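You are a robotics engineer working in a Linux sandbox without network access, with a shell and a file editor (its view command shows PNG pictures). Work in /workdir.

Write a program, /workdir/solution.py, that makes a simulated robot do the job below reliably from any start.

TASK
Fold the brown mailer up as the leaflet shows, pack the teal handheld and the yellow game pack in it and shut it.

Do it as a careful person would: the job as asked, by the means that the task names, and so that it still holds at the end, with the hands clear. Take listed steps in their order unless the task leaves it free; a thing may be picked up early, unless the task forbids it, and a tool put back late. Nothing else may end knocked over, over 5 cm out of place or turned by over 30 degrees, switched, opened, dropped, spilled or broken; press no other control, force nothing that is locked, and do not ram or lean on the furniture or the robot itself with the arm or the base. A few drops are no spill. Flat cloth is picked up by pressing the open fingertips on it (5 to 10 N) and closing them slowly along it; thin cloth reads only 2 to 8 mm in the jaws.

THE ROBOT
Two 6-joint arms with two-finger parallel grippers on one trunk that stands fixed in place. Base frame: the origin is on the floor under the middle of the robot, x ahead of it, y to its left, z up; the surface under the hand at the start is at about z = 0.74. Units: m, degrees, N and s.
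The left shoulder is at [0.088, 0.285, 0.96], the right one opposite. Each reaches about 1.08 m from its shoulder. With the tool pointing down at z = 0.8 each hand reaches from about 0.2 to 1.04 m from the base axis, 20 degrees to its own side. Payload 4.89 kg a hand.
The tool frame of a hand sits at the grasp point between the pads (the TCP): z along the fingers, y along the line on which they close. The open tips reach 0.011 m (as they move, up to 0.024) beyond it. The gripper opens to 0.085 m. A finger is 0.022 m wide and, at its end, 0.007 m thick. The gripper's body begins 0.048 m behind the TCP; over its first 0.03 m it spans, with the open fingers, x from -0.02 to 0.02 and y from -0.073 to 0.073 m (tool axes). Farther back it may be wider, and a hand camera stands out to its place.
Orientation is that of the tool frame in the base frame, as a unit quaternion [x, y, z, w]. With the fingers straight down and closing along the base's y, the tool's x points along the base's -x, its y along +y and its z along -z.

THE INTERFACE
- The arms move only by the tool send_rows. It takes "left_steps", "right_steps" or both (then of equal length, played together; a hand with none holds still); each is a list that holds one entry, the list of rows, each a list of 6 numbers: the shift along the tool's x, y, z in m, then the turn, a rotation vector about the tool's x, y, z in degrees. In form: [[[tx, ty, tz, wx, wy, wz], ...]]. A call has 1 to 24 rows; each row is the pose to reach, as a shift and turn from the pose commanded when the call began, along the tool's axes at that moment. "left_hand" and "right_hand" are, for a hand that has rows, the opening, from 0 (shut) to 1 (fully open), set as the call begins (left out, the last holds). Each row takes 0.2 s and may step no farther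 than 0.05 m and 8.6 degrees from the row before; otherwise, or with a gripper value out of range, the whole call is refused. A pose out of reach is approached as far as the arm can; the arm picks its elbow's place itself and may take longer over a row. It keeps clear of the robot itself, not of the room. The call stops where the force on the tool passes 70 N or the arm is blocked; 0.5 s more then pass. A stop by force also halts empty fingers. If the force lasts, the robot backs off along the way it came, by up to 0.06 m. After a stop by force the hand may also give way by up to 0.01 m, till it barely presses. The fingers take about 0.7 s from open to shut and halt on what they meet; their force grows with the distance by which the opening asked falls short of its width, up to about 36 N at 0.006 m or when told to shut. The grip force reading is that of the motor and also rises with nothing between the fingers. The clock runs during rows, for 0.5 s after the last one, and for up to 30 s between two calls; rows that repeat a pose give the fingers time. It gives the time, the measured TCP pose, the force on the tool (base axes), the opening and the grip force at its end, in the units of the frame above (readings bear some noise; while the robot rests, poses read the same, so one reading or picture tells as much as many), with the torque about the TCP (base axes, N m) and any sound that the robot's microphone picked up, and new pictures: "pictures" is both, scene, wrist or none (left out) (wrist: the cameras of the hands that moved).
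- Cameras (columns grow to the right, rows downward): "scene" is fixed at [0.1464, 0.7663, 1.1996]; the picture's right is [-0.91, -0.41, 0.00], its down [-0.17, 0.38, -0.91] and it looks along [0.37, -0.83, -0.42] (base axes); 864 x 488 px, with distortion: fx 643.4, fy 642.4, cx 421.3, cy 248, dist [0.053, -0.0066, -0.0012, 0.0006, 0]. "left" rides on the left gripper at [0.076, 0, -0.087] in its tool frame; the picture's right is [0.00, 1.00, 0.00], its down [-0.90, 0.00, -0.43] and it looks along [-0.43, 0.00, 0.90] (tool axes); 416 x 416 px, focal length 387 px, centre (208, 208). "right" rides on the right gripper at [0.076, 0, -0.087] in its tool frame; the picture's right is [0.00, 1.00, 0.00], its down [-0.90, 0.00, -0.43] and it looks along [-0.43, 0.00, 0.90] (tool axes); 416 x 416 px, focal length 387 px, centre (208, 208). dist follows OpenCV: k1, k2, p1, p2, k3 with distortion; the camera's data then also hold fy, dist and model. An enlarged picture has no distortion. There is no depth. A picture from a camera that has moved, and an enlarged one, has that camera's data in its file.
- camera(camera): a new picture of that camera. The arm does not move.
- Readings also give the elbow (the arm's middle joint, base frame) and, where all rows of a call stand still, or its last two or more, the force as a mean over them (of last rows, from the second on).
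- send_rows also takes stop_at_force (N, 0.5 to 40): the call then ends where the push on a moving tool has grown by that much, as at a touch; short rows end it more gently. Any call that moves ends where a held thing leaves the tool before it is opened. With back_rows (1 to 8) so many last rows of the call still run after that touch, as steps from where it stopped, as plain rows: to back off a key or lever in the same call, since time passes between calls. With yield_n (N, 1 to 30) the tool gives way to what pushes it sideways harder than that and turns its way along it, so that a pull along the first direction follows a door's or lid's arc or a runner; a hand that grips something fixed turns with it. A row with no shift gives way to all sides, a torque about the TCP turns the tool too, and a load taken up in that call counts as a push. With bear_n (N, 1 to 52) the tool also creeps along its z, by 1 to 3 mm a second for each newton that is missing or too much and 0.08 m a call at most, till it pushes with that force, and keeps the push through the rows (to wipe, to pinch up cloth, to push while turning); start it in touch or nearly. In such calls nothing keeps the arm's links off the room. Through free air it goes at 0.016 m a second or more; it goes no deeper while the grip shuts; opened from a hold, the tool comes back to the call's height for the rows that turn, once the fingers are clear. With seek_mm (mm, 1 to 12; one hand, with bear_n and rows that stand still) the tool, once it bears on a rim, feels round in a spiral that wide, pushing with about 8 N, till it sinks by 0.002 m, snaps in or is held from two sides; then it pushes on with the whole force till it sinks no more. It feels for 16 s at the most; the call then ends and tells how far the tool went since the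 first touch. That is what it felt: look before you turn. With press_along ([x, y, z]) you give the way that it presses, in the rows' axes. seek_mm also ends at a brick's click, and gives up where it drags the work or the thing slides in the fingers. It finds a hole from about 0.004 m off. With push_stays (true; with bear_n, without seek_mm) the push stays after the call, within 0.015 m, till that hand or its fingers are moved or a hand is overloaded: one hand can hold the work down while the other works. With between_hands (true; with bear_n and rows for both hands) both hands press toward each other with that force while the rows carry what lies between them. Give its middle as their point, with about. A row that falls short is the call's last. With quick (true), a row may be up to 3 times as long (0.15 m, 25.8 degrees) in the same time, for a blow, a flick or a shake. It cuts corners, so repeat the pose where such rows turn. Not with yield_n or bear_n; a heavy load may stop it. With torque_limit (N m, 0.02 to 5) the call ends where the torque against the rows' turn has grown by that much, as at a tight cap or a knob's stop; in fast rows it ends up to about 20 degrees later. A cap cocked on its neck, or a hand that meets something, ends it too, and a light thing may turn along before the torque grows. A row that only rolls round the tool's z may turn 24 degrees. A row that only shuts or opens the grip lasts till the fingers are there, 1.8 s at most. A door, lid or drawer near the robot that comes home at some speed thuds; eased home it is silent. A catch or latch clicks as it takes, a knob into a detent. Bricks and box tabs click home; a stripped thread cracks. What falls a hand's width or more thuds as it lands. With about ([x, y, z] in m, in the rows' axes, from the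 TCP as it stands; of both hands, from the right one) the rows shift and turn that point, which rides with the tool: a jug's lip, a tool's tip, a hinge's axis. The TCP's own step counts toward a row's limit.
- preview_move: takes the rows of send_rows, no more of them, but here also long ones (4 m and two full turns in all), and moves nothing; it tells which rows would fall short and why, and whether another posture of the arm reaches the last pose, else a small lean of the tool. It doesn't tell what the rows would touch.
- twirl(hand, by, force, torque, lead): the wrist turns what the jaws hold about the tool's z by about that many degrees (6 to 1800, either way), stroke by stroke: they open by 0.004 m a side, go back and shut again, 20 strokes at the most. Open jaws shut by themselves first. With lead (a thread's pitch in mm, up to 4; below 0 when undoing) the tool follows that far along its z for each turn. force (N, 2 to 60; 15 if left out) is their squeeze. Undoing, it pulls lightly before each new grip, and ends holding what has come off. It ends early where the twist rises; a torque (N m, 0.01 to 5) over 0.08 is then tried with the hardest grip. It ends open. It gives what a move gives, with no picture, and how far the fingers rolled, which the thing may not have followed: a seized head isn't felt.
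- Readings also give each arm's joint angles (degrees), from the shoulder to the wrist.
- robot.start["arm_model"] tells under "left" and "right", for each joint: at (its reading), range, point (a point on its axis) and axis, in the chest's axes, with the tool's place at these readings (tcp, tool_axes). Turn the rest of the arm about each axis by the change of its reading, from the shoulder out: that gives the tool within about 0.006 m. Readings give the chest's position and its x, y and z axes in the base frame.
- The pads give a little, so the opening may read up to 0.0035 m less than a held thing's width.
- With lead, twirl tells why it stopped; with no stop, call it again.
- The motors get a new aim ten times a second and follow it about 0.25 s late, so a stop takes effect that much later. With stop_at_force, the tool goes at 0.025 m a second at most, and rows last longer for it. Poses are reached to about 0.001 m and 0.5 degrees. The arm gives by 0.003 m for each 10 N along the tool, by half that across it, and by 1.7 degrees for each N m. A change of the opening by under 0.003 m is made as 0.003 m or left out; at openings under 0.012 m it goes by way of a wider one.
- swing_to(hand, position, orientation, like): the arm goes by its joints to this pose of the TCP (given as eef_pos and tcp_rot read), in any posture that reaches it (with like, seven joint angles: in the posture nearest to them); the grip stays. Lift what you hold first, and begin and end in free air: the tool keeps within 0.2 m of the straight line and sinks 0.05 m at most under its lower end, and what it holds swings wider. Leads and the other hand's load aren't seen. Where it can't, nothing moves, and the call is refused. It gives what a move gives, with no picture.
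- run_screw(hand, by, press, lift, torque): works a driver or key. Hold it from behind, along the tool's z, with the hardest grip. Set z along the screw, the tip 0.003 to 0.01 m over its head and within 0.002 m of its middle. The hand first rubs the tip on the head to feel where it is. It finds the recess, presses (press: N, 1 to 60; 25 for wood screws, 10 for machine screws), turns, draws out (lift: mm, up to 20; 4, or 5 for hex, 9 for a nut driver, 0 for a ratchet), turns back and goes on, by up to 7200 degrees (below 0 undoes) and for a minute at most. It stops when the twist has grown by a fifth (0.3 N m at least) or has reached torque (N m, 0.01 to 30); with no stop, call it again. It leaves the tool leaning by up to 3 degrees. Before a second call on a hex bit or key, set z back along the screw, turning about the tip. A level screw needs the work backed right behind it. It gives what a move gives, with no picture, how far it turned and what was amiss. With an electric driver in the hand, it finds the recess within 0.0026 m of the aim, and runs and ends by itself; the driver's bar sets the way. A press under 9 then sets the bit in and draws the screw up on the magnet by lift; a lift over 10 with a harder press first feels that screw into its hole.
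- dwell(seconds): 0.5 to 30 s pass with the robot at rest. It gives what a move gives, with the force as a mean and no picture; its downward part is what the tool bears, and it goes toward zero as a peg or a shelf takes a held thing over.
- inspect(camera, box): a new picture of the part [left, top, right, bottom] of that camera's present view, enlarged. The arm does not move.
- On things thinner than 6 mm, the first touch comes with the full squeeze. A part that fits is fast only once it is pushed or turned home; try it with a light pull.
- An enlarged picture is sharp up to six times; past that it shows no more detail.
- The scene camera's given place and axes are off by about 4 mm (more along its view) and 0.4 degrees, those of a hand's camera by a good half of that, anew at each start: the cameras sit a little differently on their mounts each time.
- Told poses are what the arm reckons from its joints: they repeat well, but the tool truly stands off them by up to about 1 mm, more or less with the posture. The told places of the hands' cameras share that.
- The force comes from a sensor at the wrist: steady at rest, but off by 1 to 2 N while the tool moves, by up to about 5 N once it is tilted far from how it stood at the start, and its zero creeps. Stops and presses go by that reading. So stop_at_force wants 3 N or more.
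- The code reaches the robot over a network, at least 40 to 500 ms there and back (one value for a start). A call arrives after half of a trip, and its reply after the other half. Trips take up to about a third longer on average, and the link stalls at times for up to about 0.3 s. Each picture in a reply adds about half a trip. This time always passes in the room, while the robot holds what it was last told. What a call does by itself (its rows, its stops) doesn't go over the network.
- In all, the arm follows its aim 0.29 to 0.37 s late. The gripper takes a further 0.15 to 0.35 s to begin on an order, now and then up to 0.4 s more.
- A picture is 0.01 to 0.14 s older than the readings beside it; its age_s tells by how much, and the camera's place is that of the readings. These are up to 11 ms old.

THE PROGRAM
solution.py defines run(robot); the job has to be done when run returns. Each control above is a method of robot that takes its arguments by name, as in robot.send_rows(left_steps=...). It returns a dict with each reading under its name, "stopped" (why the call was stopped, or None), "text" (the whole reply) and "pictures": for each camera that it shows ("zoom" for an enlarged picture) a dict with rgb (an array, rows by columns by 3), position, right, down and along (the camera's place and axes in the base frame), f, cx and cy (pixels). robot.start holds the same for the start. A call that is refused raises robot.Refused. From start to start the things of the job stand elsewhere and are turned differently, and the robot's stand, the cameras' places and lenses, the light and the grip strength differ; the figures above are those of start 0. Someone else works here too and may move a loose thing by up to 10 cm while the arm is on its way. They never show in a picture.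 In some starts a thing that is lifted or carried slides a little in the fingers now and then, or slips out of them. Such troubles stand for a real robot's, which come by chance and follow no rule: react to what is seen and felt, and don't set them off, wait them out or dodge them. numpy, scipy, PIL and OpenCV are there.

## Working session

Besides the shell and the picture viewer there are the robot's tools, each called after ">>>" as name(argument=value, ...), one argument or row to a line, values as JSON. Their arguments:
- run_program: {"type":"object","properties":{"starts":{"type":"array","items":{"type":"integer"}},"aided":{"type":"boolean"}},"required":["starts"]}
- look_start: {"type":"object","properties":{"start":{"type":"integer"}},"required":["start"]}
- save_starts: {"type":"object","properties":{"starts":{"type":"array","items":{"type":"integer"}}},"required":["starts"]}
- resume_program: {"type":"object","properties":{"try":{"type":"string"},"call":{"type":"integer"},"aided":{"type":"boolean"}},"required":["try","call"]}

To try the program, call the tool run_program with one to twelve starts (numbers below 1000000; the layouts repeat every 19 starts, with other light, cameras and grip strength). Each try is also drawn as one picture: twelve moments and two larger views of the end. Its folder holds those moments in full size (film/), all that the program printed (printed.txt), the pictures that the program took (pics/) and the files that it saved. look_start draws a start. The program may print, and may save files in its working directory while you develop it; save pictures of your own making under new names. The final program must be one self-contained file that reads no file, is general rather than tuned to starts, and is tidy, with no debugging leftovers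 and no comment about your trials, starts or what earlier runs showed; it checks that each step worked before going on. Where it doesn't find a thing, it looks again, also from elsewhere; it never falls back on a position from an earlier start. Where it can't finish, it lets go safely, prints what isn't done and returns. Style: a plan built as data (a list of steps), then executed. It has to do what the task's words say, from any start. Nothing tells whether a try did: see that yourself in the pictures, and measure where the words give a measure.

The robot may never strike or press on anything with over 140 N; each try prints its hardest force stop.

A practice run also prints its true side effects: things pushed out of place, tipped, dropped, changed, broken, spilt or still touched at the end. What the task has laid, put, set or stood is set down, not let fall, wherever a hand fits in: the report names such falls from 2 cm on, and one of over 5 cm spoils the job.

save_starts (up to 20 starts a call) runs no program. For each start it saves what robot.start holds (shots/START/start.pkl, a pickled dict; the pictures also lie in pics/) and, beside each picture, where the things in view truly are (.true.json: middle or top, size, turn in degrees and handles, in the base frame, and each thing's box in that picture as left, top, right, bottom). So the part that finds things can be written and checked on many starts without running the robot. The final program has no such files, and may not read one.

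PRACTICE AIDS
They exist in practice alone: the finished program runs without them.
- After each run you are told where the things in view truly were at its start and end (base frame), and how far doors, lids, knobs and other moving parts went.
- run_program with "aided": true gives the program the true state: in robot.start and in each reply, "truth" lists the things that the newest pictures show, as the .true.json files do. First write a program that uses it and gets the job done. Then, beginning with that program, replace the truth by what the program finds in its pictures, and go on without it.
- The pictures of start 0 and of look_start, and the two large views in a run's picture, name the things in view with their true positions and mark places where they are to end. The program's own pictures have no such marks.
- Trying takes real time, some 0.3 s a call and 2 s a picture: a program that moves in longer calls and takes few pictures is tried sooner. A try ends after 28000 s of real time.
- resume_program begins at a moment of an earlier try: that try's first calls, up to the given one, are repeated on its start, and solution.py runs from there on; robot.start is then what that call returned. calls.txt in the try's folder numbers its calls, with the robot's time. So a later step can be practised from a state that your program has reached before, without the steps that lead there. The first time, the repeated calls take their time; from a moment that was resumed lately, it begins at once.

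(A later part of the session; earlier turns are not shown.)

```bash
cd /workdir; cat src/30_hands.py src/40_job.py
```

```text
# ---------------------------------------------------------------------------------------------- the hands

OPEN = 85.0
PAD = 11.0              # half the width of a finger
FINGER = 5.5            # thickness of a fingertip
CAMERA = np.array([76.0, 0, -87])   # in the tool's frame
CAMERA_TILT = 25.4


def tip_length(opening):
    """How far the fingertips reach beyond the TCP; they swing on links of 57.5 mm."""
    return np.sqrt(57.5 ** 2 - (opening / 2 - 5.7) ** 2) - 33.6


def tool(to_u=0, to_v=0, camera=-V):
    """The axes of a hand that points down and leans by these angles toward u and v, its camera on the given side."""
    return axes(-UP - U * np.tan(np.radians(to_u)) - V * np.tan(np.radians(to_v)), camera)


def tip(point, rotation, opening=0.0, toward=None, depth=0.0):
    """The pose that puts the middle between the fingertips on a point.

    With toward, it is the tip of the finger on that side, this deep behind its pad.
    """
    across = 0 if toward is None else np.sign(toward @ rotation[:, 1]) * (opening / 2 + depth)
    return frame(point - rotation @ (0, across, tip_length(opening)), rotation)


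def tips(points, rotation, opening=0.0):
    return [tip(point, rotation, opening) for point in points]


def girth(direction, rotation):
    """How far the shut fingertips reach from their middle in this direction."""
    return PAD * abs(direction @ rotation[:, 0]) + FINGER * abs(direction @ rotation[:, 1])


def proper(pose):
    """A mirrored pose made right-handed again; the gripper is its own mirror image."""
    return pose @ np.diag([1, np.sign(np.linalg.det(pose)), 1, 1])


class Rig:
    """The robot with its two hands and its newest readings."""

    def __init__(self, robot):
        self.robot, self.readings = robot, dict(robot.start)
        self.hands = {side: Hand(self, side) for side in SIDE_NAME}

    def call(self, control, **arguments):
        try:
            reply = getattr(self.robot, control)(**arguments)
        except self.robot.Refused as refusal:
            raise Trouble(f"the robot refused a move: {refusal}") from refusal
        self.readings.update(reply)
        return reply

    def wait(self, seconds):
        self.call("dwell", seconds=seconds)

    def view(self, camera, mount):
        picture = self.call("camera", camera=camera)["pictures"][camera]
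        return View(picture, mount, [part for hand in self.hands.values() for part in hand.solids()])


class Hand:
    """One arm. The poses and directions that it is given are in the frame `site`.

    That frame may be a mirror image, so that a move written for the right side serves the left side too.
    """

    def __init__(self, rig, side):
        self.rig, self.side, self.name = rig, side, SIDE_NAME[side]
        self.site, self.aim, self.mount = np.eye(4), self.measured(), np.zeros(6)
        self.loaded, self.clicks = False, 0

    def reading(self, what):
        return np.asarray(self.rig.readings[f"{self.name}_{what}"], float)

    def measured(self):
        return frame(1000 * self.reading("eef_pos"), Rotation.from_quat(self.reading("tcp_rot")).as_matrix())

    def in_base(self, pose):
        return proper(self.site @ pose)

    def pose(self):
        """The pose last asked for."""
        return proper(np.linalg.inv(self.site) @ self.aim)

    def fingertips(self):
        return carry(np.linalg.inv(self.site) @ self.measured(), (0, 0, tip_length(self.gap())))

    def gap(self):
        return 1000 * self.reading("finger_gap")

    def support(self):
        """The upward force on the tool."""
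        return self.reading("ft_force")[2]

    def solids(self):
        """Convex parts that cover the gripper, its camera and the wrist."""
        half = self.gap() / 2
        parts = [prism([(48 * cos(angle), 48 * sin(angle)) for angle in range(0, 360, 45)], -300, -60),
                 prism(rectangle(-60, 100, -22, 22), -125, -66)]
        for side in SIDE_NAME:
            end = prism(rectangle(-PAD, PAD, side * half, side * (half + 9)), -10, tip_length(self.gap()))
            parts.append(np.vstack([end, prism(rectangle(-20, 20, side * 8, side * 73), -75, -55)]))
        return [carry(self.measured(), part) for part in parts]

    def view(self):
        return self.rig.view(self.name, self.mount)

    def move(self, *poses, opening=None, stride=40, rest=0, **options):
        """Goes through these poses and stays for some rows. True if it ended at a touch that was asked for."""
        rows, last = [], self.aim
        for pose in [self.in_base(pose) for pose in poses] or [self.aim]:
            shift, angle = distance(last, pose)
            count = max(1, int(np.ceil(max(shift / stride, angle / 7.4))))
            rows += [blend(last, pose, (number + 1) / count) for number in range(count)]
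            last = pose
        rows += [last] * rest
        if opening is not None:
            options[f"{self.name}_hand"] = float(np.clip(opening / OPEN, 0, 1))
        for _ in range(len(rows) + 5):
            stopped = self.play(rows[:24], options)
            if not stopped:
                rows = rows[24:]
                if not rows:
                    return False
            elif "left the tool" in stopped and not self.loaded:    # only card that the fingers brushed
                rows = rows[np.argmin([sum(distance(self.aim, row)) for row in rows[:24]]):]
            elif "stop_at_force" in options and "left the tool" not in stopped:
                return True
            else:
                break
        raise Trouble(stopped)

    def steps(self, rows):
        """These poses in the base frame, as the argument that the robot takes."""
        steps = [[*carry(np.linalg.inv(self.aim), row[:3, 3]) / 1000, *turn_between(self.aim, row)] for row in rows]
        return {f"{self.name}_steps": [np.array(steps).tolist()]}

    def reaches(self, *poses):
        reply = self.rig.call("preview_move", **self.steps([self.in_base(pose) for pose in poses]))
        return "would fall short" not in reply["text"]

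    def play(self, rows, options):
        """Sends one call's rows and tells why they were stopped, if they were."""
        reply = self.rig.call("send_rows", **self.steps(rows), **options)
        self.clicks += sum(line.count("click") for line in reply["text"].split("\n") if line.startswith("heard"))
        short = f"{self.name} hand out of reach" in reply["text"]
        self.aim = self.measured() if reply["stopped"] or short else rows[-1]
        if short and not reply["stopped"] and max(distance(self.aim, rows[-1])) > 10:
            raise Trouble(f"the {self.name} hand can't reach so far")
        return reply["stopped"]

    def travel(self, *poses, opening=None):
        """Goes through free air, rolling the way round that the wrist allows, and comes to rest."""
        def roll(pose):
            return wrap(self.side * bearing(-pose[0, 0], -pose[1, 0]) - 20)

        if abs(roll(self.in_base(poses[0])) - roll(self.aim)) > 180:
            poses = (blend(self.pose(), poses[0], 0.5) @ frame(0, turn(UP, 180)), *poses)
        self.move(*poses, opening=opening, rest=1)
        self.aim = self.measured()

    def rise(self, height, **options):
        self.move(frame(height * UP) @ self.pose(), **options)

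    def withdraw(self, length, **options):
        self.move(self.pose() @ frame(-length * UP), **options)

    def bear(self, force, way=-UP, rest=5, **options):
        """Creeps this way until it pushes with this force."""
        along = self.aim[:3, :3].T @ self.site[:3, :3] @ way
        self.move(rest=rest, bear_n=force, press_along=along.tolist(), **options)


# ---------------------------------------------------------------------------------------------- keeping track

# Places of a hand's camera: ahead of, beside and over what it looks at, then the hand's roll and the camera's tilt.
OVERVIEWS = [(-20, 160, 470, 0, 14), (60, 230, 400, 100, 32), (-170, 190, 370, 48, 40)]
MAILER_VIEWS = [(-170, 190, 370, 48, 41), (-40, 250, 380, 85, 38), (-120, 150, 470, 30, 26)]
INTO_MAILER = [(-30, 110, 360, 70, 20), (-25, 20, 370, 45, 8), (-80, -10, 390, 10, 14)]
AROUND = 200.0          # a hand passes the standing lid this far to the side
ITEMS = (HANDHELD, GAME_PACK)


def shift(state, other):
    return np.hypot(state["x"] - other["x"], state["y"] - other["y"])


class Job:
    """Where the things are, as last seen, and which hand holds the mailer how."""

    def __init__(self, robot):
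        self.rig = Rig(robot)
        self.hands = self.rig.hands
        self.mailer = {**MAILER.flat, "x": 420, "y": 0, "yaw": -90}     # where to look first: before the robot
        self.items, self.obstacles, self.held = {}, np.zeros((0, 2)), None
        self.table = None       # the least x and the greatest y at which the table is known to bear something
        self.place = None       # where the mailer is to be folded

    def other(self, hand):
        return self.hands[-hand.side]

    def attend(self, hand):
        """Gives a hand the mailer's frame, mirrored if need be so that u points to the hand's own side."""
        hand.site = on_table(self.mailer) @ np.diag([-hand.side * np.sign(sin(self.mailer["yaw"]) or 1), 1, 1, 1])

    def stand(self, hand, station, thing=None):
        """Brings a hand's camera to a place from which it sees a thing, the wrist staying clear of the shelf."""
        self.attend(hand)
        u, v, z = hand.fingertips()
        if u < AROUND and v > WALL_V and z < 200:
            hand.move(frame((AROUND - u) * U) @ hand.pose())
        ahead, beside, over, roll, tilt = station
        thing = thing or self.mailer
        rotation = turn(UP, hand.side * roll) @ tool(CAMERA_TILT - tilt, 0, -U)
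        eye = (np.clip(thing["x"] + ahead, 200, 540 - max(over - 400, 0)),
               np.clip(thing["y"] - hand.side * beside, -330, 330), TABLE + over)
        hand.site = np.eye(4)
        goal = frame(eye - rotation @ CAMERA, rotation)
        if max(distance(hand.aim, goal)) > 12:
            hand.travel(goal, opening=OPEN)
        self.attend(hand)

    def loose_creases(self):
        """The creases that may change whenever the mailer is handled; a locked side wall holds the back wall."""
        return ["lid", "flap"] + ([] if any(hand.clicks for hand in self.hands.values()) else ["back"])

    def look(self, hand, outcomes=({},), doubted=()):
        """Finds the mailer anew and tells how far it has moved.

        Its creases have come to the angles of one of the outcomes; the doubted ones are measured.
        """
        guesses = [{**self.mailer, **outcome} for outcome in outcomes]
        free = list(dict.fromkeys([*self.loose_creases(), *doubted]))
        for station in MAILER_VIEWS:
            self.stand(hand, station)
            view = hand.view()
            seen = match(view, MAILER, guesses, free) or search_mailer(view, guesses[0])
            if seen:
                moved = shift(seen, self.mailer) + 2 * abs(wrap(seen["yaw"] - self.mailer["yaw"]))
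                self.mailer = seen
                self.attend(hand)
                return moved
        raise Trouble("the mailer can't be made out")

    def note_items(self, views):
        """Takes each item's place from the nearest of the views that shows it."""
        for item in ITEMS:
            sightings = [(np.linalg.norm(view.camera()[:3, 3] - on_table(state)[:3, 3]), state)
                         for view in views for state in [search_item(view, item)] if state]
            if sightings:
                self.items[item] = min(sightings, key=lambda sighting: sighting[0])[1]

    def free_hands(self):
        return [hand for hand in self.hands.values() if not (self.held and self.held[0] is hand)]

    def scan(self, item):
        """Looks all over the table for an item."""
        for ahead, station, hand in product((0, 150), OVERVIEWS, self.free_hands()):
            self.stand(hand, station, {**self.mailer, "x": self.mailer["x"] + ahead})
            seen = search_item(hand.view(), item)
            self.stand(hand, MAILER_VIEWS[0])
            if seen:
                self.items[item] = seen
                return
        raise Trouble(f"the {item.name} is nowhere to be seen")

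    def lies_inside(self, item):
        """Whether the item was last seen lying within the mailer's walls."""
        corners = carry(np.linalg.inv(on_table(self.mailer)), item.solids(self.items[item])[0])
        return (abs(corners[:, :2]) < (86, 59)).all()

    def look_inside(self, hand, item):
        """Looks for an item on the mailer's floor or on the handheld, from several places in case of glare."""
        heights = [CARD] + [CARD + HANDHELD.height] * (item is not HANDHELD)
        for station in INTO_MAILER:
            self.stand(hand, station)
            view = hand.view()
            sightings = [state for height in heights for state in [search_item(view, item, height)] if state]
            if sightings:
                self.items[item] = max(sightings, key=partial(view.agreement, item))
                if self.lies_inside(item):
                    return True
        self.items.pop(item, None)
        return False

    def place_of(self, item):
        """Where an item lies; one that has been lost from sight is looked for."""
        if item not in self.items:
            hand = self.free_hands()[0]
            if not self.look_inside(hand, item):
                self.stand(hand, MAILER_VIEWS[0])
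                self.scan(item)
        return self.items[item]


def survey(job, _):
    """Finds the blank, the items and what else stands about, and corrects the hand cameras' places by the blank."""
    job.mailer = search_mailer(job.rig.view("scene", np.zeros(6)), MAILER.flat) or job.mailer
    views = []
    for hand in job.hands.values():
        hand.mount[:] = 0
        for station in OVERVIEWS:
            job.stand(hand, station)
            views.append(hand.view())
    seen = match(views[-1], MAILER, [job.mailer]) or search_mailer(views[-1], MAILER.flat)
    if not seen:
        raise Trouble("the blank can't be made out")
    job.mailer = refine(views, MAILER, seen, PLACE, [hand.mount for hand in job.hands.values()])
    if min(view.agreement(MAILER, job.mailer) for view in views) < 0.6:
        raise Trouble("the pictures disagree on where the blank lies")
    job.note_items(views)
    for item in ITEMS:
        if item not in job.items:
            job.scan(item)
    solids = MAILER.solids(job.mailer) + [item.solids(state)[0] for item, state in job.items.items()]
    marks = np.vstack([view.marks(solids) for view in views])
    marks = marks[(marks[:, 0] > job.mailer["x"] - WALL_V) & (abs(marks - (500, 0)).max(1) < 450)]
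    job.obstacles = np.unique(np.round(marks / 8), axis=0) * 8
    job.table = np.vstack(solids)[:, 0].min(), np.vstack(solids)[:, 1].max()


# ---------------------------------------------------------------------------------------------- making room

# Strips of table about the mailer, each as its half width and its two ends along v.
FOOTPRINT = [(221, -58, 58), (144, -115, 115)]
ROOM_FOR_LID = [(135, 115, 262), (30, 262, 300)]
ROOM_FOR_FINGERS = [(250, -20, 20), (221, -58, 58), (170, -145, 125), (125, 0, 210)]
ROOM_BEHIND = [(180, 0, 228)]


def clearance(state, points, strips):
    """How far the nearest of these points lies from the strips about a mailer in this state."""
    u, v = ((points - (state["x"], state["y"])) @ turn(UP, state["yaw"])[:2, :2]).T
    return min(np.max([abs(u) - half, near - v, v - far], 0).min(initial=1000) for half, near, far in strips)


def rim(item, state):
    """Points all round an item."""
    corners = item.solids(state)[0][:12, :2]
    return np.vstack([corners + share * (np.roll(corners, 1, 0) - corners) for share in (0, 0.33, 0.67)])


def haul_path(start, goal, count):
    twist = wrap(goal["yaw"] - start["yaw"])
    return [{**start, "x": start["x"] + (goal["x"] - start["x"]) * share, "yaw": start["yaw"] + twist * share,
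             "y": start["y"] + (goal["y"] - start["y"]) * share} for share in np.linspace(0, 1, count)]


def room(job, place, points):
    """How far these points are from being in the way, if the mailer is hauled to this place and folded there."""
    gaps = [clearance(state, points, FOOTPRINT) for state in haul_path(job.mailer, place, 9)]
    if job.mailer["back"] < 25:
        gaps.append(clearance(job.mailer, points, ROOM_FOR_LID))
    return min(clearance(place, points, ROOM_FOR_FINGERS), *gaps)


def in_the_way(job, place):
    return [item for item, state in job.items.items() if room(job, place, rim(item, state)) < 6]


def choose_place(job):
    """Where to fold: square before the robot, within easy reach, on the table and with room for the hands."""
    def cost(place):
        x, y = place["x"], place["y"]
        gap = clearance(place, job.obstacles, ROOM_FOR_FINGERS + ROOM_BEHIND)
        off_table = max(job.table[0] + WALL_V + WALL - x, 0)
        awkward = max(400 - x, x - 470, 0) + 3 * max(375 - x, 0) + max(abs(y) - 30, 0) * np.interp(x, (390, 440), (2, 0.5))
        return (10 * max(12 - gap, 0) + 5 * off_table + awkward + shift(place, job.mailer) / 10
                + 40 * len(in_the_way(job, place)))

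    return min(({"x": x, "y": y, "yaw": -90} for x, y in product(range(350, 510, 10), range(-100, 101, 10))), key=cost)


def choose_spot(job, item):
    """The nearest place on the table at which an item is out of the way and the fingers fit round it."""
    start = job.items[item]
    others = np.vstack([job.obstacles] + [rim(other, state) for other, state in job.items.items() if other is not item])

    def cost(spot):
        edge = rim(item, spot)
        nearest = np.linalg.norm(edge[::3, None] - others, axis=2).min(initial=1000)
        off_table = max(job.table[0] - edge[:, 0].min(), edge[:, 1].max() - job.table[1], 0)
        return 10 * (max(25 - room(job, job.place, edge), 0) + max(35 - nearest, 0) + off_table) + shift(spot, start)

    return min(({**start, "x": x, "y": y} for x, y in product(range(360, 700, 15), range(-390, 391, 15))), key=cost)
```

```bash
cd /workdir; cat src/50_folding.py
```

```text
# ---------------------------------------------------------------------------------------------- holding

@dataclass(frozen=True)
class Hold:
    """A way to hold the mailer down, with the fingertips on a point. Given an opening, they clamp a wall."""
    point: tuple
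    lean: tuple
    camera: tuple = (0, -1, 0)
    force: float = 40
    way: tuple = (0, 0, -1)
    opening: float = 0

    def poses(self):
        """Well above the mailer, on the line of approach, and about to touch."""
        near = tip(self.point, tool(*self.lean, self.camera))
        hover = near @ frame(-62 * UP)
        return frame((25, 5, 80)) @ hover, hover, near


def take_hold(job, holder, hold):
    """Puts one hand on the mailer while the other watches, and ends with a look at where it now lies."""
    watcher = job.other(holder)
    if job.held == (holder, hold):
        return
    release(job, stay=job.held is not None and job.held[0] is holder)
    above, hover, near = hold.poses()
    job.stand(watcher, MAILER_VIEWS[0])
    for _ in range(4):
        job.attend(holder)
        holder.travel(above, opening=hold.opening)
        if job.look(watcher) < 15:
            break
    job.attend(holder)
    free = holder.support()
    holder.move(hover, near, stride=25, rest=1)
    if holder.support() - free > 15:
        raise Trouble("the holding hand met something on its way down")
    if hold.opening:
        holder.move(opening=0, rest=3)
    holder.bear(hold.force, hold.way, push_stays=True)
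    if holder.support() - free < hold.force / 2 or np.linalg.norm(holder.fingertips() - hold.point) > 14:
        raise Trouble("the holding hand did not come to bear on the mailer")
    job.held = holder, hold
    if job.look(watcher) > 10:
        raise Trouble("the mailer moved as the holding hand came down")


def release(job, stay=False):
    """Takes the holding hand off the mailer and, unless it is to stay, out of the way."""
    if job.held:
        (holder, hold), job.held = job.held, None
        above, hover, _ = hold.poses()
        holder.rise(12, opening=hold.opening, rest=2 if hold.opening else 0)
        holder.move(hover, above)
        if not stay:
            job.stand(holder, MAILER_VIEWS[0])


# ---------------------------------------------------------------------------------------------- folding

class Crease:
    """A crease through a point. Its panel points out while it lies flat, and up when it is folded by 90 degrees."""

    def __init__(self, point, out, up=UP):
        self.point, self.out, self.up = np.asarray(point, float), out, up

    def along(self, angle):
        return self.out * cos(angle) + self.up * sin(angle)

    def at(self, angle, radius):
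        return self.point + radius * self.along(angle)

    def push(self, angle, radius, rotation):
        """The pose in which the shut fingertips touch the panel from behind, at this angle."""
        behind = self.along(angle - 90)
        return tip(self.at(angle, radius) + behind * (HALF + girth(behind, rotation)), rotation)


def lift_edge(hand, crease, length, bite, top, rotations):
    """Lifts a flat panel by its edge: a finger beside it on the table bites in and rises along the edge's arc.

    The hand takes the first of the rotations in which it can get there.
    """
    def at(out, height):
        return tip(crease.point + crease.out * (out + girth(crease.out, rotation))
                   + UP * (height + girth(UP, rotation)), rotation)

    for rotation in rotations:
        if len(rotations) == 1 or hand.reaches(at(length + 6, 90), at(length + 16, -8)):
            break
    hand.travel(at(length + 6, 90), opening=0)
    free = hand.support()
    hand.move(at(length + 6, 10), rest=1)
    if hand.support() - free > 8:
        raise Trouble("something lies where the finger has to go")
    depth = 2.5
    for _ in range(3):
        hand.move(at(length + 4, -depth), stride=3, rest=2)
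        missing = 6 - (hand.support() - free)
        if abs(missing) < 2.5:
            break
        depth += missing / 3.3
    depth = min(depth, 6)
    hand.move(*[at(length - bite * share, -depth) for share in np.linspace(0, 1, 5)],
              *[at(length * cos(angle) - bite * (1 - angle / 95), length * sin(angle) + 0.5 - depth)
                for angle in (1.5, 3, 6, 10, *range(15, top + 1, 5))], rest=6)
    hand.move(at(length + 5, length * sin(top) + 5), at(length, 130))


def lift_lid(job, hand):
    lift_edge(hand, Crease((0, WALL_V + WALL, 0), V), LID + FLAP, 5, 40,
              [tool(lean, 0, -U) for lean in (0, 15, -15, 30, -30)])


def raise_back(job, hand):
    """A finger slides under the lifted flap and swings lid and back wall up together."""
    rotation, crease = tool(45, 0, -U), Crease((73, WALL_V, -20), V)
    hand.travel(tip((120, 245, 100), rotation), opening=0)
    hand.move(tip((105, 245, 12), rotation))
    hand.move(tip((73, 245, 11), rotation), stride=10)
    hand.move(*tips([crease.at(angle, 190) for angle in range(12, 91, 6)], rotation))
    job.rig.wait(3)
    hand.move(*tips([crease.at(angle, 190) for angle in range(80, 49, -10)] + [(150, 190, 120)], rotation),
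              tip((200, 130, 170), tool(15, 0, -U)))


def haul(job, hand):
    """Pinches the flap, bends the back wall further up by it and drags the mailer to where it is to be folded."""
    back, lid, flap = np.cumsum([job.mailer[name] for name in ("back", "lid", "flap")])
    crease = Crease((0, WALL_V, HALF), V)
    edge = crease.at(back, WALL) + LID * crease.along(lid) + FLAP * crease.along(flap)
    rotation = tool(camera=U * hand.side * np.sign(np.linalg.det(hand.site)))
    goal = job.place
    hand.travel(*tips([edge + (170, -3, 0), edge + (0, -3, 0)], rotation), opening=OPEN)
    hand.move(*tips([edge + (0, -3, -37), crease.at(63, 172.5)], rotation), stride=20)
    hand.move(opening=0, rest=4)
    if not 0.5 < hand.gap() < 12:
        raise Trouble("the fingers missed the flap")
    hand.move(*tips([crease.at(angle, min(166 + angle / 10, 174.5)) for angle in range(65, 101, 5)], rotation))
    job.rig.wait(3)
    hand.move(*tips([crease.at(angle, 172.5) for angle in range(95, 59, -5)], rotation))
    release(job)
    hand.site, grip = np.eye(4), np.linalg.inv(on_table(job.mailer)) @ hand.aim
    count = 2 + int(max(shift(goal, job.mailer) / 12, abs(wrap(goal["yaw"] - job.mailer["yaw"])) / 4))
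    hand.move(*[on_table(state) @ grip for state in haul_path(job.mailer, goal, count)])
    job.mailer.update({name: goal[name] for name in PLACE})
    job.attend(hand)
    hand.move(opening=70, rest=3)
    hand.move(frame(55 * UP) @ hand.pose(), frame((150, 0, 55)) @ hand.pose())


def lift_front(job, hand):
    lift_edge(hand, Crease((22, -WALL_V, 0), -V), WALL, 8, 50, [tool()])


def fold_back(job, hand):
    """Pushes the back wall far past upright, so that it springs back to stand."""
    rotation, crease = tool(15, 36, U), Crease((0, WALL_V, HALF), V)
    hand.travel(tip((230, 60, 150), tool(camera=U)), tip((200, 165, 70), rotation), opening=0)
    hand.move(*tips([(150, 180, 48), (0, 175, 40), (0, 115, 44)], rotation), stride=30)
    hand.move(*[crease.push(angle, 46, rotation) for angle in range(68, 167, 7)])
    job.rig.wait(6)
    hand.move(*[crease.push(angle, 46, rotation) for angle in range(145, 60, -15)],
              *tips([(0, 150, 45), (200, 160, 60)], rotation), tip((230, 60, 150), tool(camera=U)))


def fold_front(job, hand):
    """Likewise the front wall. The hand starts steep, to keep its camera above the robot's stand."""
    crease = Crease((22, -WALL_V, HALF), -V)

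    def push(angle):
        return crease.push(angle, 46, tool(20, np.interp(angle, (40, 95), (-14, -25))))

    steep = tool(20, -14)
    hand.travel(tip((22, -138, 80), steep), opening=0)
    hand.move(*tips([(22, -135, 8), (22, -105, 9), (22, -93, 16)], steep), *map(push, range(63, 155, 7)))
    job.rig.wait(6)
    hand.move(*map(push, range(130, 60, -15)), tip((22, -110, 80), steep), tip((120, -90, 160), tool()))


def fold_ear(job, hand, end):
    """Swings in the ear of the back wall (end 1) or of the front wall (end -1)."""
    rotation, beside = (tool(45, -14), (190, 105, 45)) if end > 0 else (tool(40, 20), (150, -100, 70))
    crease = Crease((EAR_U, end * 57.5, 22), U, -end * V)
    hand.travel(tip((190, end * 40, 110), rotation), opening=0)
    hand.move(*tips([beside, (128, end * 103, 24)], rotation),
              *[crease.push(angle, 34, rotation) for angle in range(-24, 157, 12)])
    job.rig.wait(4)
    hand.move(*[crease.push(angle, 34, rotation) for angle in range(144, 70, -18)],
              *tips([(143, end * 30, 60), (155, end * 32, 115)], rotation))


def press_ears(job, hand):
    """Folding the ears tips their walls outward, which lifts them into the side wall's way. This sets them upright."""
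    hand.travel(tip((EAR_U, 13, 100), tool()), opening=0)
    hand.move(tip((EAR_U, 13, 62), tool()))
    hand.move(*tips([(EAR_U, 13, 55), (EAR_U, 7, 49), (EAR_U, 0, 43.5)], tool()), stride=4, rest=3)
    hand.rise(70)


def lift_side(job, hand):
    lift_edge(hand, Crease((RIDGE_U, 0, 0), U), TAB_U - RIDGE_U, 6, 60, [tool()])


def roll_side(job, hand):
    """Raises a side wall, rolls its inner wall over the ears between the jaws and presses its tabs home."""
    crease, face = Crease((SIDE_U, 0, 0), U), SIDE_U + HALF

    def astride(v, z, lean, opening):
        return tip((face - opening / 2, v, z), tool(0, lean))

    hand.travel(tip((238, 0, 90), tool(35)), opening=0)
    hand.move(*tips([(238, 0, 40), (223.5, 0, 6), (205.5, 0, 6)], tool(35)))
    hand.move(*tips([crease.at(angle, np.interp(angle, (5, 40), (108, 96))) for angle in range(8, 49, 5)], tool(35)))
    # The upper finger bends the inner wall over, till the lower one has the outer wall upright.
    hand.move(*[tip(crease.at(angle, radius), tool(lean), 50, toward=-U, depth=FINGER) for angle, radius, lean in
                ((50, 98, 38), (56, 94, 42), (64, 88, 45), (72, 84, 45), (80, 80, 45), (88, 77, 45), (95, 76, 45))],
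              opening=50)
    for z, lean, opening in ((33, 45, 50), (32, 37, 43), (30, 29, 36), (26, 21, 30), (21, 13, 25), (18, 5, 20)):
        hand.move(tip((face, 0, z), tool(lean), opening, toward=U), opening=opening, stride=5)
        if hand.gap() > opening + 12:
            raise Trouble("the inner wall is caught on an ear")
    hand.move(astride(5, 22, -10, 20), astride(30, 28, -46, 20), stride=10)     # now the palm lies over the ridge
    hand.move(astride(30, 17, -46, 10), opening=0, stride=3, rest=3)
    for opening in (0, 12.5) * 3:
        hand.bear(52, rest=12, opening=opening)
        if opening and hand.clicks >= 2:
            break
    hand.rise(25)
    hand.rise(70, opening=30)
    if hand.clicks < 2:
        raise Trouble("the tabs have not clicked home")


def lid_angle(job):
    """The lid's angle from upright; it is shut at 90."""
    return job.mailer["lid"] + job.mailer["back"] - 90


def fold_wing(job, hand):
    lid = Crease(LID_HINGE, UP, -V)
    crease = Crease(lid.at(lid_angle(job), 36) + WING_U * U, U, lid.along(lid_angle(job) + 90))

    def push(angle):
        return crease.push(angle, 33, tool(45, np.interp(angle, (0, 150), (8, -10))))

    hand.travel(tip((200, 40, 130), push(0)[:3, :3]), opening=0)
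    hand.move(frame((70, 32, 15)) @ push(0), frame((0, 28, 0)) @ push(0))
    hand.move(*map(push, [*np.linspace(0, 90, 9), *np.linspace(100, 172, 8)]))
    job.rig.wait(4)
    hand.move(*map(push, np.linspace(157, 75, 6)), tip((170, 20, 130), push(90)[:3, :3]))


def fold_flap(job, hand):
    """Pinches the flap and bends it forward while the lid gives way backward."""
    lid, start = Crease(LID_HINGE + 30 * U, UP, -V), lid_angle(job)

    def grip(lid_at, flap_at, aside=0, beyond=17):
        along = lid.along(flap_at)
        return tip(lid.at(lid_at, LID) + beyond * along + aside * U, axes(-along - 0.3 * U, U))

    hand.travel(tip((200, 30, 190), tool(camera=U)), grip(start, 0, 150), opening=70)
    hand.move(grip(start, 0))
    hand.move(opening=0, rest=4)
    if not 0.5 < hand.gap() < 12:
        raise Trouble("the fingers missed the flap")
    hand.move(*[grip(*angles) for angles in np.linspace((start, 0), (-60, 58), 9)[1:]])
    job.rig.wait(4)
    hand.move(*[grip(*angles) for angles in np.linspace((-60, 58), (-34, 34), 5)[1:]])
    hand.move(opening=40, rest=3)
    hand.move(grip(-34, 34, 20, 80), grip(-34, 34, 120, 80))


def shut_lid(job, hand):
    """Swings the lid forward with one finger while the other curls the flap in behind the front wall."""
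    lid = Crease(LID_HINGE + 10 * U, UP, -V)

    def outside(angle, radius):
        return lid.at(angle, radius) + HALF * lid.along(angle - 90)

    def rear_finger(point, lean, opening):
        return tip(point, tool(0, -lean, U), opening, toward=V)

    def behind(angle):
        short = np.interp(angle, (-30, 0), (15, 36))
        return rear_finger(outside(angle, LID - short) + lid.along(-105) * max(0, -short * sin(15 + angle)), -15, OPEN)

    def curl(angle, flap, short, along_flap):
        """The pose and opening with one fingertip on the lid and one on the flap."""
        rear = outside(angle, LID - short)
        front = lid.at(angle, LID) + along_flap * lid.along(angle + flap) + HALF * lid.along(angle + flap - 90)
        span = rear - front
        return rear_finger(rear, bearing(span[1], span[2]), np.linalg.norm(span)), np.linalg.norm(span)

    start = min(lid_angle(job), 45)
    ready = frame(18 * lid.along(-105)) @ behind(start)
    above = ready @ frame(-75 * UP)
    hand.travel(frame(130 * U) @ above, above, opening=OPEN)
    hand.move(ready)
    hand.move(*map(behind, np.linspace(start, 47, 13)), stride=20)
    for stage in ((47, 60, 36, 47), (48, 65, 36, 44), (49, 72, 36, 42), (50, 82, 35, 41),
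                  (51, 92, 35, 40), (52, 102, 34, 39), (53, 111, 33, 38), (54, 119, 32, 38)):
        pose, opening = curl(*stage)
        hand.move(pose, opening=opening)
    hand.move(curl(61, 119, 32, 38)[0], curl(67, 114, 32, 36)[0], stride=4)
    hand.move(*[rear_finger(outside(angle, 78), lean, opening) for angle, lean in
                ((68, 26), (69, 20), (70.5, 14), (72, 8), (73.5, 2), (75, -4))], stride=6)
    release(job)
    hand.move(*[rear_finger(outside(angle, 78), -7, opening) for angle in (80, 85, 89, 92.5)], stride=5)
    job.rig.wait(4)
    hand.rise(60, stride=10)
```

```bash
cd /workdir; cat src/60_packing.py src/70_plan.py; cat dev/debug.py; cat dbg.sh
```

```text
# ---------------------------------------------------------------------------------------------- packing

GRIP_HEIGHT = 6.5       # of the fingertips over an item's underside
CARRY_HEIGHT = RIDGE_TOP + 16 + GRIP_HEIGHT
GRIP_WIDTH = 52.0       # the handheld is taken across its width, the game pack along its length
HOVERS = [(0, 0, 125), (-55, 0, 125), (-25, 50, 150)]       # fingertips over an item; glare may hide it from one place


def seen_from(hand, state):
    """Where a thing lies in a hand's present frame."""
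    return carry(np.linalg.inv(hand.site), on_table(state)[:3, 3])


def hover_over(job, hand, item):
    """Brings the open hand over an item, following it until a last look finds it at rest. Gives the hand its frame."""
    u, v, _ = seen_from(hand, job.items[item])
    if v > WALL_V:
        hand.travel(tip((max(u, AROUND), v, 135), tool()), opening=OPEN)
    for hover in HOVERS[:1] + HOVERS * 2:
        state = job.items[item]
        roll = wrap(hand.side * (state["yaw"] + 90 * (item is GAME_PACK)) - 30, 180) + 30
        hand.site = on_table({**state, "yaw": hand.side * roll})
        hand.travel(tip(hover, tool(camera=-U)), opening=OPEN)
        seen = search_item(hand.view(), item)
        if seen:
            job.items[item], twist = seen, wrap(seen["yaw"] - state["yaw"], 180)
            if shift(seen, state) < 12 and abs(twist) < 12:
                hand.site = on_table({**seen, "yaw": hand.side * roll + twist})
                return
    del job.items[item]
    raise Trouble(f"the {item.name} is not where it was")


def pick_up(job, hand, item, height):
    hover_over(job, hand, item)
    rotation = tool(camera=-U)
    hand.move(*tips([(0, 0, 80), (0, 0, item.height + 16)], rotation, GRIP_WIDTH), opening=GRIP_WIDTH + 16)
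    del job.items[item]
    if hand.move(tip((0, 0, GRIP_HEIGHT), rotation, GRIP_WIDTH), stop_at_force=6):
        raise Trouble(f"a finger came down on something beside the {item.name}")
    hand.move(opening=0, rest=4)
    if abs(hand.gap() - GRIP_WIDTH) > 6:
        raise Trouble(f"the fingers missed the {item.name}")
    hand.loaded = True
    hand.rise(height - GRIP_HEIGHT, stride=20)


def check_grip(hand, item):
    if abs(hand.gap() - GRIP_WIDTH) > 6:
        raise Trouble(f"the {item.name} slipped out of the fingers")


def set_down(hand, height):
    """Lowers what the hand holds until it touches, the fingertips to this height at the least, and lets go."""
    hand.rise(height - hand.fingertips()[2], stop_at_force=5)
    hand.loaded = False
    hand.move(opening=hand.gap() + 7, rest=3)
    hand.rise(CARRY_HEIGHT - hand.fingertips()[2], stride=20)


def nearer_hand(job, item):
    return job.hands[LEFT if job.place_of(item)["y"] > job.mailer["y"] else RIGHT]


def make_room(job, _):
    """Chooses where to fold the mailer, and sets aside the items that would be in the way."""
    for item in ITEMS:
        job.place_of(item)
    job.place = choose_place(job)
    for item in in_the_way(job, job.place):
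        hand, spot = nearer_hand(job, item), choose_spot(job, item)
        pick_up(job, hand, item, HANDHELD.height + 6 + GRIP_HEIGHT)
        hand.site[:2, 3] = spot["x"], spot["y"]
        hand.move(tip((0, 0, HANDHELD.height + 6 + GRIP_HEIGHT), tool(camera=-U), GRIP_WIDTH))
        check_grip(hand, item)
        set_down(hand, GRIP_HEIGHT - 2)
        job.items[item] = spot
        hover_over(job, hand, item)
        job.stand(hand, MAILER_VIEWS[0])


def pack(job, hand, item):
    """Lays the handheld in the middle of the floor, and the game pack before it or, failing room, on it."""
    if job.lies_inside(item):
        return
    if item is HANDHELD:
        spot, rotation = (0, 1), tool(camera=U)
    else:
        handheld = seen_from(hand, job.items[HANDHELD])
        spot, rotation = (15, -24) if handheld[1] > 24 else handheld[:2], tool()
    pick_up(job, hand, item, CARRY_HEIGHT)
    job.attend(hand)
    u, v, _ = hand.fingertips()
    way = [(max(u, AROUND), v), (AROUND, -65)] if v > -65 else []
    hand.travel(*[tip((*point, CARRY_HEIGHT), rotation, GRIP_WIDTH) for point in way + [(spot[0], -65), spot]])
    check_grip(hand, item)
    set_down(hand, CARD + GRIP_HEIGHT - 2)
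    hand.move(tip((spot[0], -65, 150), rotation))
    if not job.look_inside(hand, item):
        raise Trouble(f"the {item.name} does not lie in the mailer")


def push_back(job, hand):
    """Slides the handheld to the back wall, which makes room for the game pack and for the flap."""
    handheld = job.place_of(HANDHELD)
    job.attend(hand)
    u, rotation = seen_from(hand, handheld)[0], tool(0, 8)
    hand.travel(tip((u, -42.5, 90), rotation), opening=0)
    hand.move(tip((u, -42.5, 32), rotation))
    if not hand.move(tip((u, -42.5, 11), rotation), stop_at_force=6):
        hand.move(tip((u, -6, 11), rotation), stop_at_force=6)
    hand.move(*tips([(u, -30, 30), (u, -50, 150)], rotation))
    if not job.look_inside(hand, HANDHELD):
        raise Trouble("the handheld does not lie in the mailer")


# ---------------------------------------------------------------------------------------------- the plan

TRIES = 4


@dataclass(frozen=True)
class Step:
    """side picks the hand that works, hold tells what the other does meanwhile.

    outcome has the angles at which the creases should come to rest, least those that show that the step worked.
    """
    what: str
    action: Callable
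    side: Callable
    hold: Optional[Hold] = None
    outcome: dict = field(default_factory=dict)
    least: dict = field(default_factory=dict)


def fixed(side):
    return lambda job: side


def by_lid(job):
    """The hand on the side to which the flat lid points."""
    return LEFT if wrap(job.mailer["yaw"] + 90) > 0 else RIGHT


def by_item(item):
    return lambda job: nearer_hand(job, item).side


def make_plan():
    on_floor = Hold((0, -28, 9), (35, 0))
    askew = {"lean": (18, -3), "camera": (1, -0.47, 0)}
    clamp = Hold((92.45, -15, 10), (0, -15), force=45, opening=34)
    on_ridge = Hold((91.4, 5, RIDGE_TOP + 8), (45, 0), force=32, way=(-sin(10), 0, -cos(10)))
    right = fixed(RIGHT)
    plan = [
        Step("find the blank and the things to pack", survey, right),
        Step("make room for the folding", make_room, right),
        Step("lift the lid's edge", lift_lid, by_lid, on_floor, {"lid": 14}, {"lid": 7}),
        Step("raise the back wall", raise_back, by_lid, on_floor, {"back": 36, "lid": 14}, {"back": 25}),
        Step("bring the mailer square before the robot", haul, by_lid, on_floor, {"back": 46}, {"back": 35}),
        Step("lift the front wall", lift_front, right, Hold((-22, 42, 9), (40, 0)), {"front": 21}, {"front": 14}),
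        Step("fold the back wall up", fold_back, right, Hold((0, -42, 9), (35, -15)),
             {"back": 85, "lid": -24, "left back ear": -24, "right back ear": -24}, {"back": 70}),
        Step("fold the front wall up", fold_front, right, Hold((-15, 18, 9), (32, -8)),
             {"front": 87, "left front ear": -20, "right front ear": -20}, {"front": 62}),
    ]
    for side in (RIGHT, LEFT):
        name, hand = SIDE_NAME[side], fixed(side)
        wall = {f"{name} {part}": 90 for part in ("outer", "ridge", "inner")}
        plan += [Step(f"fold the {name} {end} ear in", partial(fold_ear, end=sign), hand, Hold((5, 0, 9), **askew),
                      {f"{name} {end} ear": 87}, {f"{name} {end} ear": 60}) for end, sign in (("back", 1), ("front", -1))]
        if side == RIGHT:       # once this side is locked, it holds both walls
            plan += [Step("set the walls upright", press_ears, hand, Hold((5, 0, 9), **askew), {"back": 84}, {"back": 78})]
        plan += [Step(f"lift the {name} side's edge", lift_side, hand, Hold((28, 0, 9), **askew),
                      {f"{name} inner": 25}, {f"{name} inner": 14}),
                 Step(f"roll the {name} side wall in and lock it", roll_side, hand, Hold((28, 0, 9), **askew),
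                      {**wall, "front": 89, "back": 89}, {f"{name} outer": 68})]
    plan += [Step(f"fold the lid's {SIDE_NAME[side]} wing in", fold_wing, fixed(side), clamp,
                  {f"{SIDE_NAME[side]} wing": 95}, {f"{SIDE_NAME[side]} wing": 80}) for side in (LEFT, RIGHT)]
    return plan + [
        Step("fold the lid's flap", fold_flap, right, clamp, {"flap": 67, "lid": -31}, {"flap": 50}),
        Step("pack the handheld", partial(pack, item=HANDHELD), by_item(HANDHELD), on_ridge),
        Step("slide the handheld to the back wall", push_back, right, on_ridge),
        Step("pack the game pack", partial(pack, item=GAME_PACK), by_item(GAME_PACK), on_ridge),
        Step("shut the lid", shut_lid, right, on_ridge, {"lid": 90, "flap": 90}, {"lid": 83}),
    ]


def attempt(job, step, again):
    hand = job.hands[step.side(job)]
    if again and step.outcome:
        halfway = {crease: (job.mailer[crease] + angle) / 2 for crease, angle in step.outcome.items()}
        job.look(hand, [{}, halfway, step.outcome], step.least)
    if step.hold:
        take_hold(job, job.other(hand), step.hold)
    job.attend(hand)
    step.action(job, hand)
    if step.outcome:
        job.look(hand, [step.outcome, {}], step.least)
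    for crease, least in step.least.items():
        if job.mailer[crease] < least:
            raise Trouble(f"the crease '{crease}' rests at only {job.mailer[crease]:.0f} degrees")


def back_off(job):
    """Sets down what is carried, lets go of the mailer and takes both hands clear."""
    holder = job.held and job.held[0]
    for hand in sorted(job.hands.values(), key=lambda hand: hand is holder):
        try:
            if hand is holder:
                release(job)
                continue
            job.attend(hand)
            if hand.loaded and hand.gap() > 10:
                set_down(hand, GRIP_HEIGHT - 2)
            hand.loaded = False
            if hand.fingertips()[2] < 200:
                hand.move(opening=min(hand.gap() + 20, OPEN), rest=2)
                hand.withdraw(70, stride=20)
            job.stand(hand, MAILER_VIEWS[0])
        except Trouble as trouble:
            print(f"The {hand.name} hand could not get clear: {trouble}")


def run(robot):
    job, plan = Job(robot), make_plan()
    for number, step in enumerate(plan):
        for count in range(TRIES):
            try:
                attempt(job, step, again=count > 0)
                break
            except Trouble as trouble:
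                print(f"Trying to {step.what}: {trouble}")
                back_off(job)
        else:
            print("Not done:", "; ".join(step.what for step in plan[number:]))
            return
    back_off(job)
    print("The mailer is folded, packed and shut.")


# ================= DEBUG =================
import pickle, time, os
np.set_printoptions(precision=1, suppress=True, linewidth=200)
TRUTH, SEEN, SHOTS, LOG, CALLS = {}, {}, [], [], [0]
def note_truth(reply):
    t = reply.get("truth")
    if t:
        if isinstance(t, dict): t = t.get("things", t)
        SEEN.clear()
        for x in t: TRUTH[x["name"]] = SEEN[x["name"]] = x
def log(*a): LOG.append(" ".join(map(str, a)))
_call = Rig.call
def call(self, control, **k):
    r = _call(self, control, **k); note_truth(r); CALLS[0] += 1
    notes = [l[:170] for l in r["text"].split("\n") if l.startswith("heard") or "out of reach" in l] + ([r["stopped"][:150]] if r["stopped"] else [])
    if control == "preview_move": log("  #%d preview" % CALLS[0], r["text"][:150])
    elif control != "camera":
        h = "left" if "left_steps" in k else "right"; H = self.hands[LEFT if h == "left" else RIGHT]
        log("  #%d" % CALLS[0], "%.0fs" % r["t"], h[0], len(k.get(h + "_steps", [[]])[0]), "tip", np.round(H.fingertips()) if abs(H.fingertips()[2]) > 300 else H.fingertips(), "F", H.site[:3, :3].T @ H.reading("ft_force"), "g%.1f" % H.gap(), "other %.0f" % self.hands[-H.side].support(), *notes)
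    if PEEK and control in ("send_rows", "dwell"):
        note_truth(_call(self, "camera", camera="scene")); CALLS[0] += 1; m = TRUTH["brown mailer"]
        LOG[-1] += " | " + " ".join("%s=%.0f" % ("".join(w[0] for w in n.split()), SEEN["brown mailer " + LONG[n]]["now"]) for n in PEEK if "brown mailer " + LONG[n] in SEEN) + " %s %s" % (m["centre"], m["yaw"])
    return r
PEEK = []
Rig.call = call
_init = View.__init__
def init(self, picture, mount, occluders):
    _init(self, picture, mount, occluders); self.number = len(SHOTS)
    SHOTS.append(dict(picture=picture, call=CALLS[0], mount=mount.copy(), occluders=occluders, truth={k: {a: b for a, b in v.items() if a in ("centre", "yaw", "now", "tilt")} for k, v in TRUTH.items()}))
View.__init__ = init
LONG = {"front": "front wall", "back": "back wall", "lid": "lid", "flap": "tuck flap"}
for _n in ("left", "right"):
    LONG.update({f"{_n} {a}": f"{_n} {b}" for a, b in (("front ear", "front ear"), ("back ear", "back ear"), ("wing", "lid wing"), ("outer", "outer wall"), ("ridge", "wall top"), ("inner", "inner wall"))})
def err(st, name, per=360):
    t = TRUTH.get(name)
    return "?" if not t or not st else "(%.1f %.1f %.1f)" % (st["x"] - t["centre"][0] * 1e3, st["y"] - t["centre"][1] * 1e3, wrap(st["yaw"] - t["yaw"], per))
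def folds(job, names):
    return " ".join("%s=%.0f/%s" % ("".join(w[0] for w in n.split()) if " " in n else n, job.mailer[n], "%.0f" % TRUTH["brown mailer " + LONG[n]]["now"] if "brown mailer " + LONG[n] in TRUTH else "?") for n in names)
_look = Job.look
def look(self, hand, outcomes=({},), doubted=()):
    before = dict(self.mailer); n = len(SHOTS); r = _look(self, hand, outcomes, doubted); outcome = {k: v for o in outcomes for k, v in o.items()}
    SHOTS[-1].update(before=before, outcomes=outcomes, doubted=list(doubted), state=dict(self.mailer), free=self.loose_creases())
    log("  look %d" % (len(SHOTS) - 1), hand.name[0], "x%d" % (len(SHOTS) - n), "moved %.1f" % r, "err", err(self.mailer, "brown mailer"), folds(self, dict.fromkeys(self.loose_creases() + ['front'] + list(outcome or {})))); return r
Job.look = look
_attempt = attempt
def attempt(job, step, again):
    log("==", step.what); c = CALLS[0]; ok = "FAILED"
    try: _attempt(job, step, again); ok = ""
    finally:
        extra = " ".join("%s%s" % (i.name[0], err(job.items.get(i), i.colour + " " + i.name, 180)) for i in ITEMS) if not step.outcome else ""
        print("#%d %.0fs" % (CALLS[0], job.rig.readings["t"]), step.what[:28], ok, "@%.0f,%.0f,%.0f" % tuple(job.mailer[k] for k in PLACE), err(job.mailer, "brown mailer"), folds(job, [k for k in step.outcome if k in step.least or "ear" not in k]), extra) if LOCAL or ok or VERBOSE else None
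        log("==>", ok, "@%.0f,%.0f,%.0f" % tuple(job.mailer[k] for k in PLACE), extra)
        if LOCAL: job.rig.robot.report()
        STATES[step.what] = dict(call=CALLS[0], mailer=dict(job.mailer), items={i.name: dict(s) for i, s in job.items.items()}, obstacles=job.obstacles, table=job.table, place=job.place, mounts={s: h.mount.copy() for s, h in job.hands.items()}, held=job.held and (job.held[0].side, vars(job.held[1])), sites={s: h.site for s, h in job.hands.items()}, aims={s: h.aim for s, h in job.hands.items()}, clicks={s: h.clicks for s, h in job.hands.items()})
        if LOCAL and not ok and os.environ.get("SAVE"): job.rig.robot.saved = STATES[step.what]; job.rig.robot.save("s%d" % [s.what for s in _plan()].index(step.what))
STATES = {}; VERBOSE = True; FIRST, LAST, RESUME = 0, 99, None
_plan = make_plan
make_plan = lambda: _plan()[FIRST:LAST]
_job = Job.__init__
def job_init(self, robot):
    _job(self, robot)
    if RESUME:
        self.mailer, self.obstacles = RESUME["mailer"], np.array(RESUME["obstacles"]).reshape(-1, 2); self.items = {i: RESUME["items"][i.name] for i in ITEMS if i.name in RESUME["items"]}; self.table, self.place = RESUME.get("table"), RESUME.get("place")
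        for s, h in self.hands.items(): h.mount[:] = RESUME["mounts"][s]; h.site = np.array(RESUME["sites"][s]); h.aim = np.array(RESUME["aims"][s]); h.clicks = RESUME.get("clicks", {}).get(s, 0)
        self.held = RESUME["held"] and (self.hands[RESUME["held"][0]], Hold(**RESUME["held"][1]))
Job.__init__ = job_init
_run = run
def run(robot):
    global LOCAL, RESUME, FIRST
    LOCAL = "pairs" in vars(robot); note_truth(robot.start)
    if LOCAL and "saved" in vars(robot): RESUME = robot.saved; FIRST = int(os.environ["FROM"]) + 1
    try: _run(robot)
    finally:
        for s in SHOTS:
            s["picture"] = dict(s["picture"]); s["picture"]["rgb"] = cv2.imencode(".png", np.ascontiguousarray(s["picture"]["rgb"]))[1].tobytes()
        d = os.environ.get("OUT", ".")
        pickle.dump(SHOTS, open(d + "/shots.pkl", "wb")); pickle.dump(STATES, open(d + "/states.pkl", "wb")); open(d + "/log.txt", "w").write("\n".join(LOG) + "\n")
#!/bin/bash
# dbg.sh ["extra python"] [run dir, step number to resume after]: debug build as solution.py
cd /workdir; (cat src/*.py dev/debug.py; echo "$1") > solution.py
if [ -n "$2" ]; then python3 - "$2" "$3" <<'P' >> solution.py
import sys,pickle,numpy as np
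ns={}; exec(''.join(open(f).read() for f in sorted(__import__('glob').glob('/workdir/src/*.py'))),ns)
k=int(sys.argv[2]); S=pickle.load(open(f'/workdir/runs/{sys.argv[1]}/states.pkl','rb'))[ns['make_plan']()[k].what]
def plain(x): return {a:plain(b) for a,b in x.items()} if isinstance(x,dict) else tuple(plain(b) for b in x) if isinstance(x,(tuple,list,np.ndarray)) else x.item() if isinstance(x,np.generic) else x
print('RESUME =',plain(S)); print('FIRST =',k+1,'; CALLS[0] =',S['call']); print('resume at call',S['call'],file=sys.stderr)
P
fi; python3 -m py_compile solution.py
```

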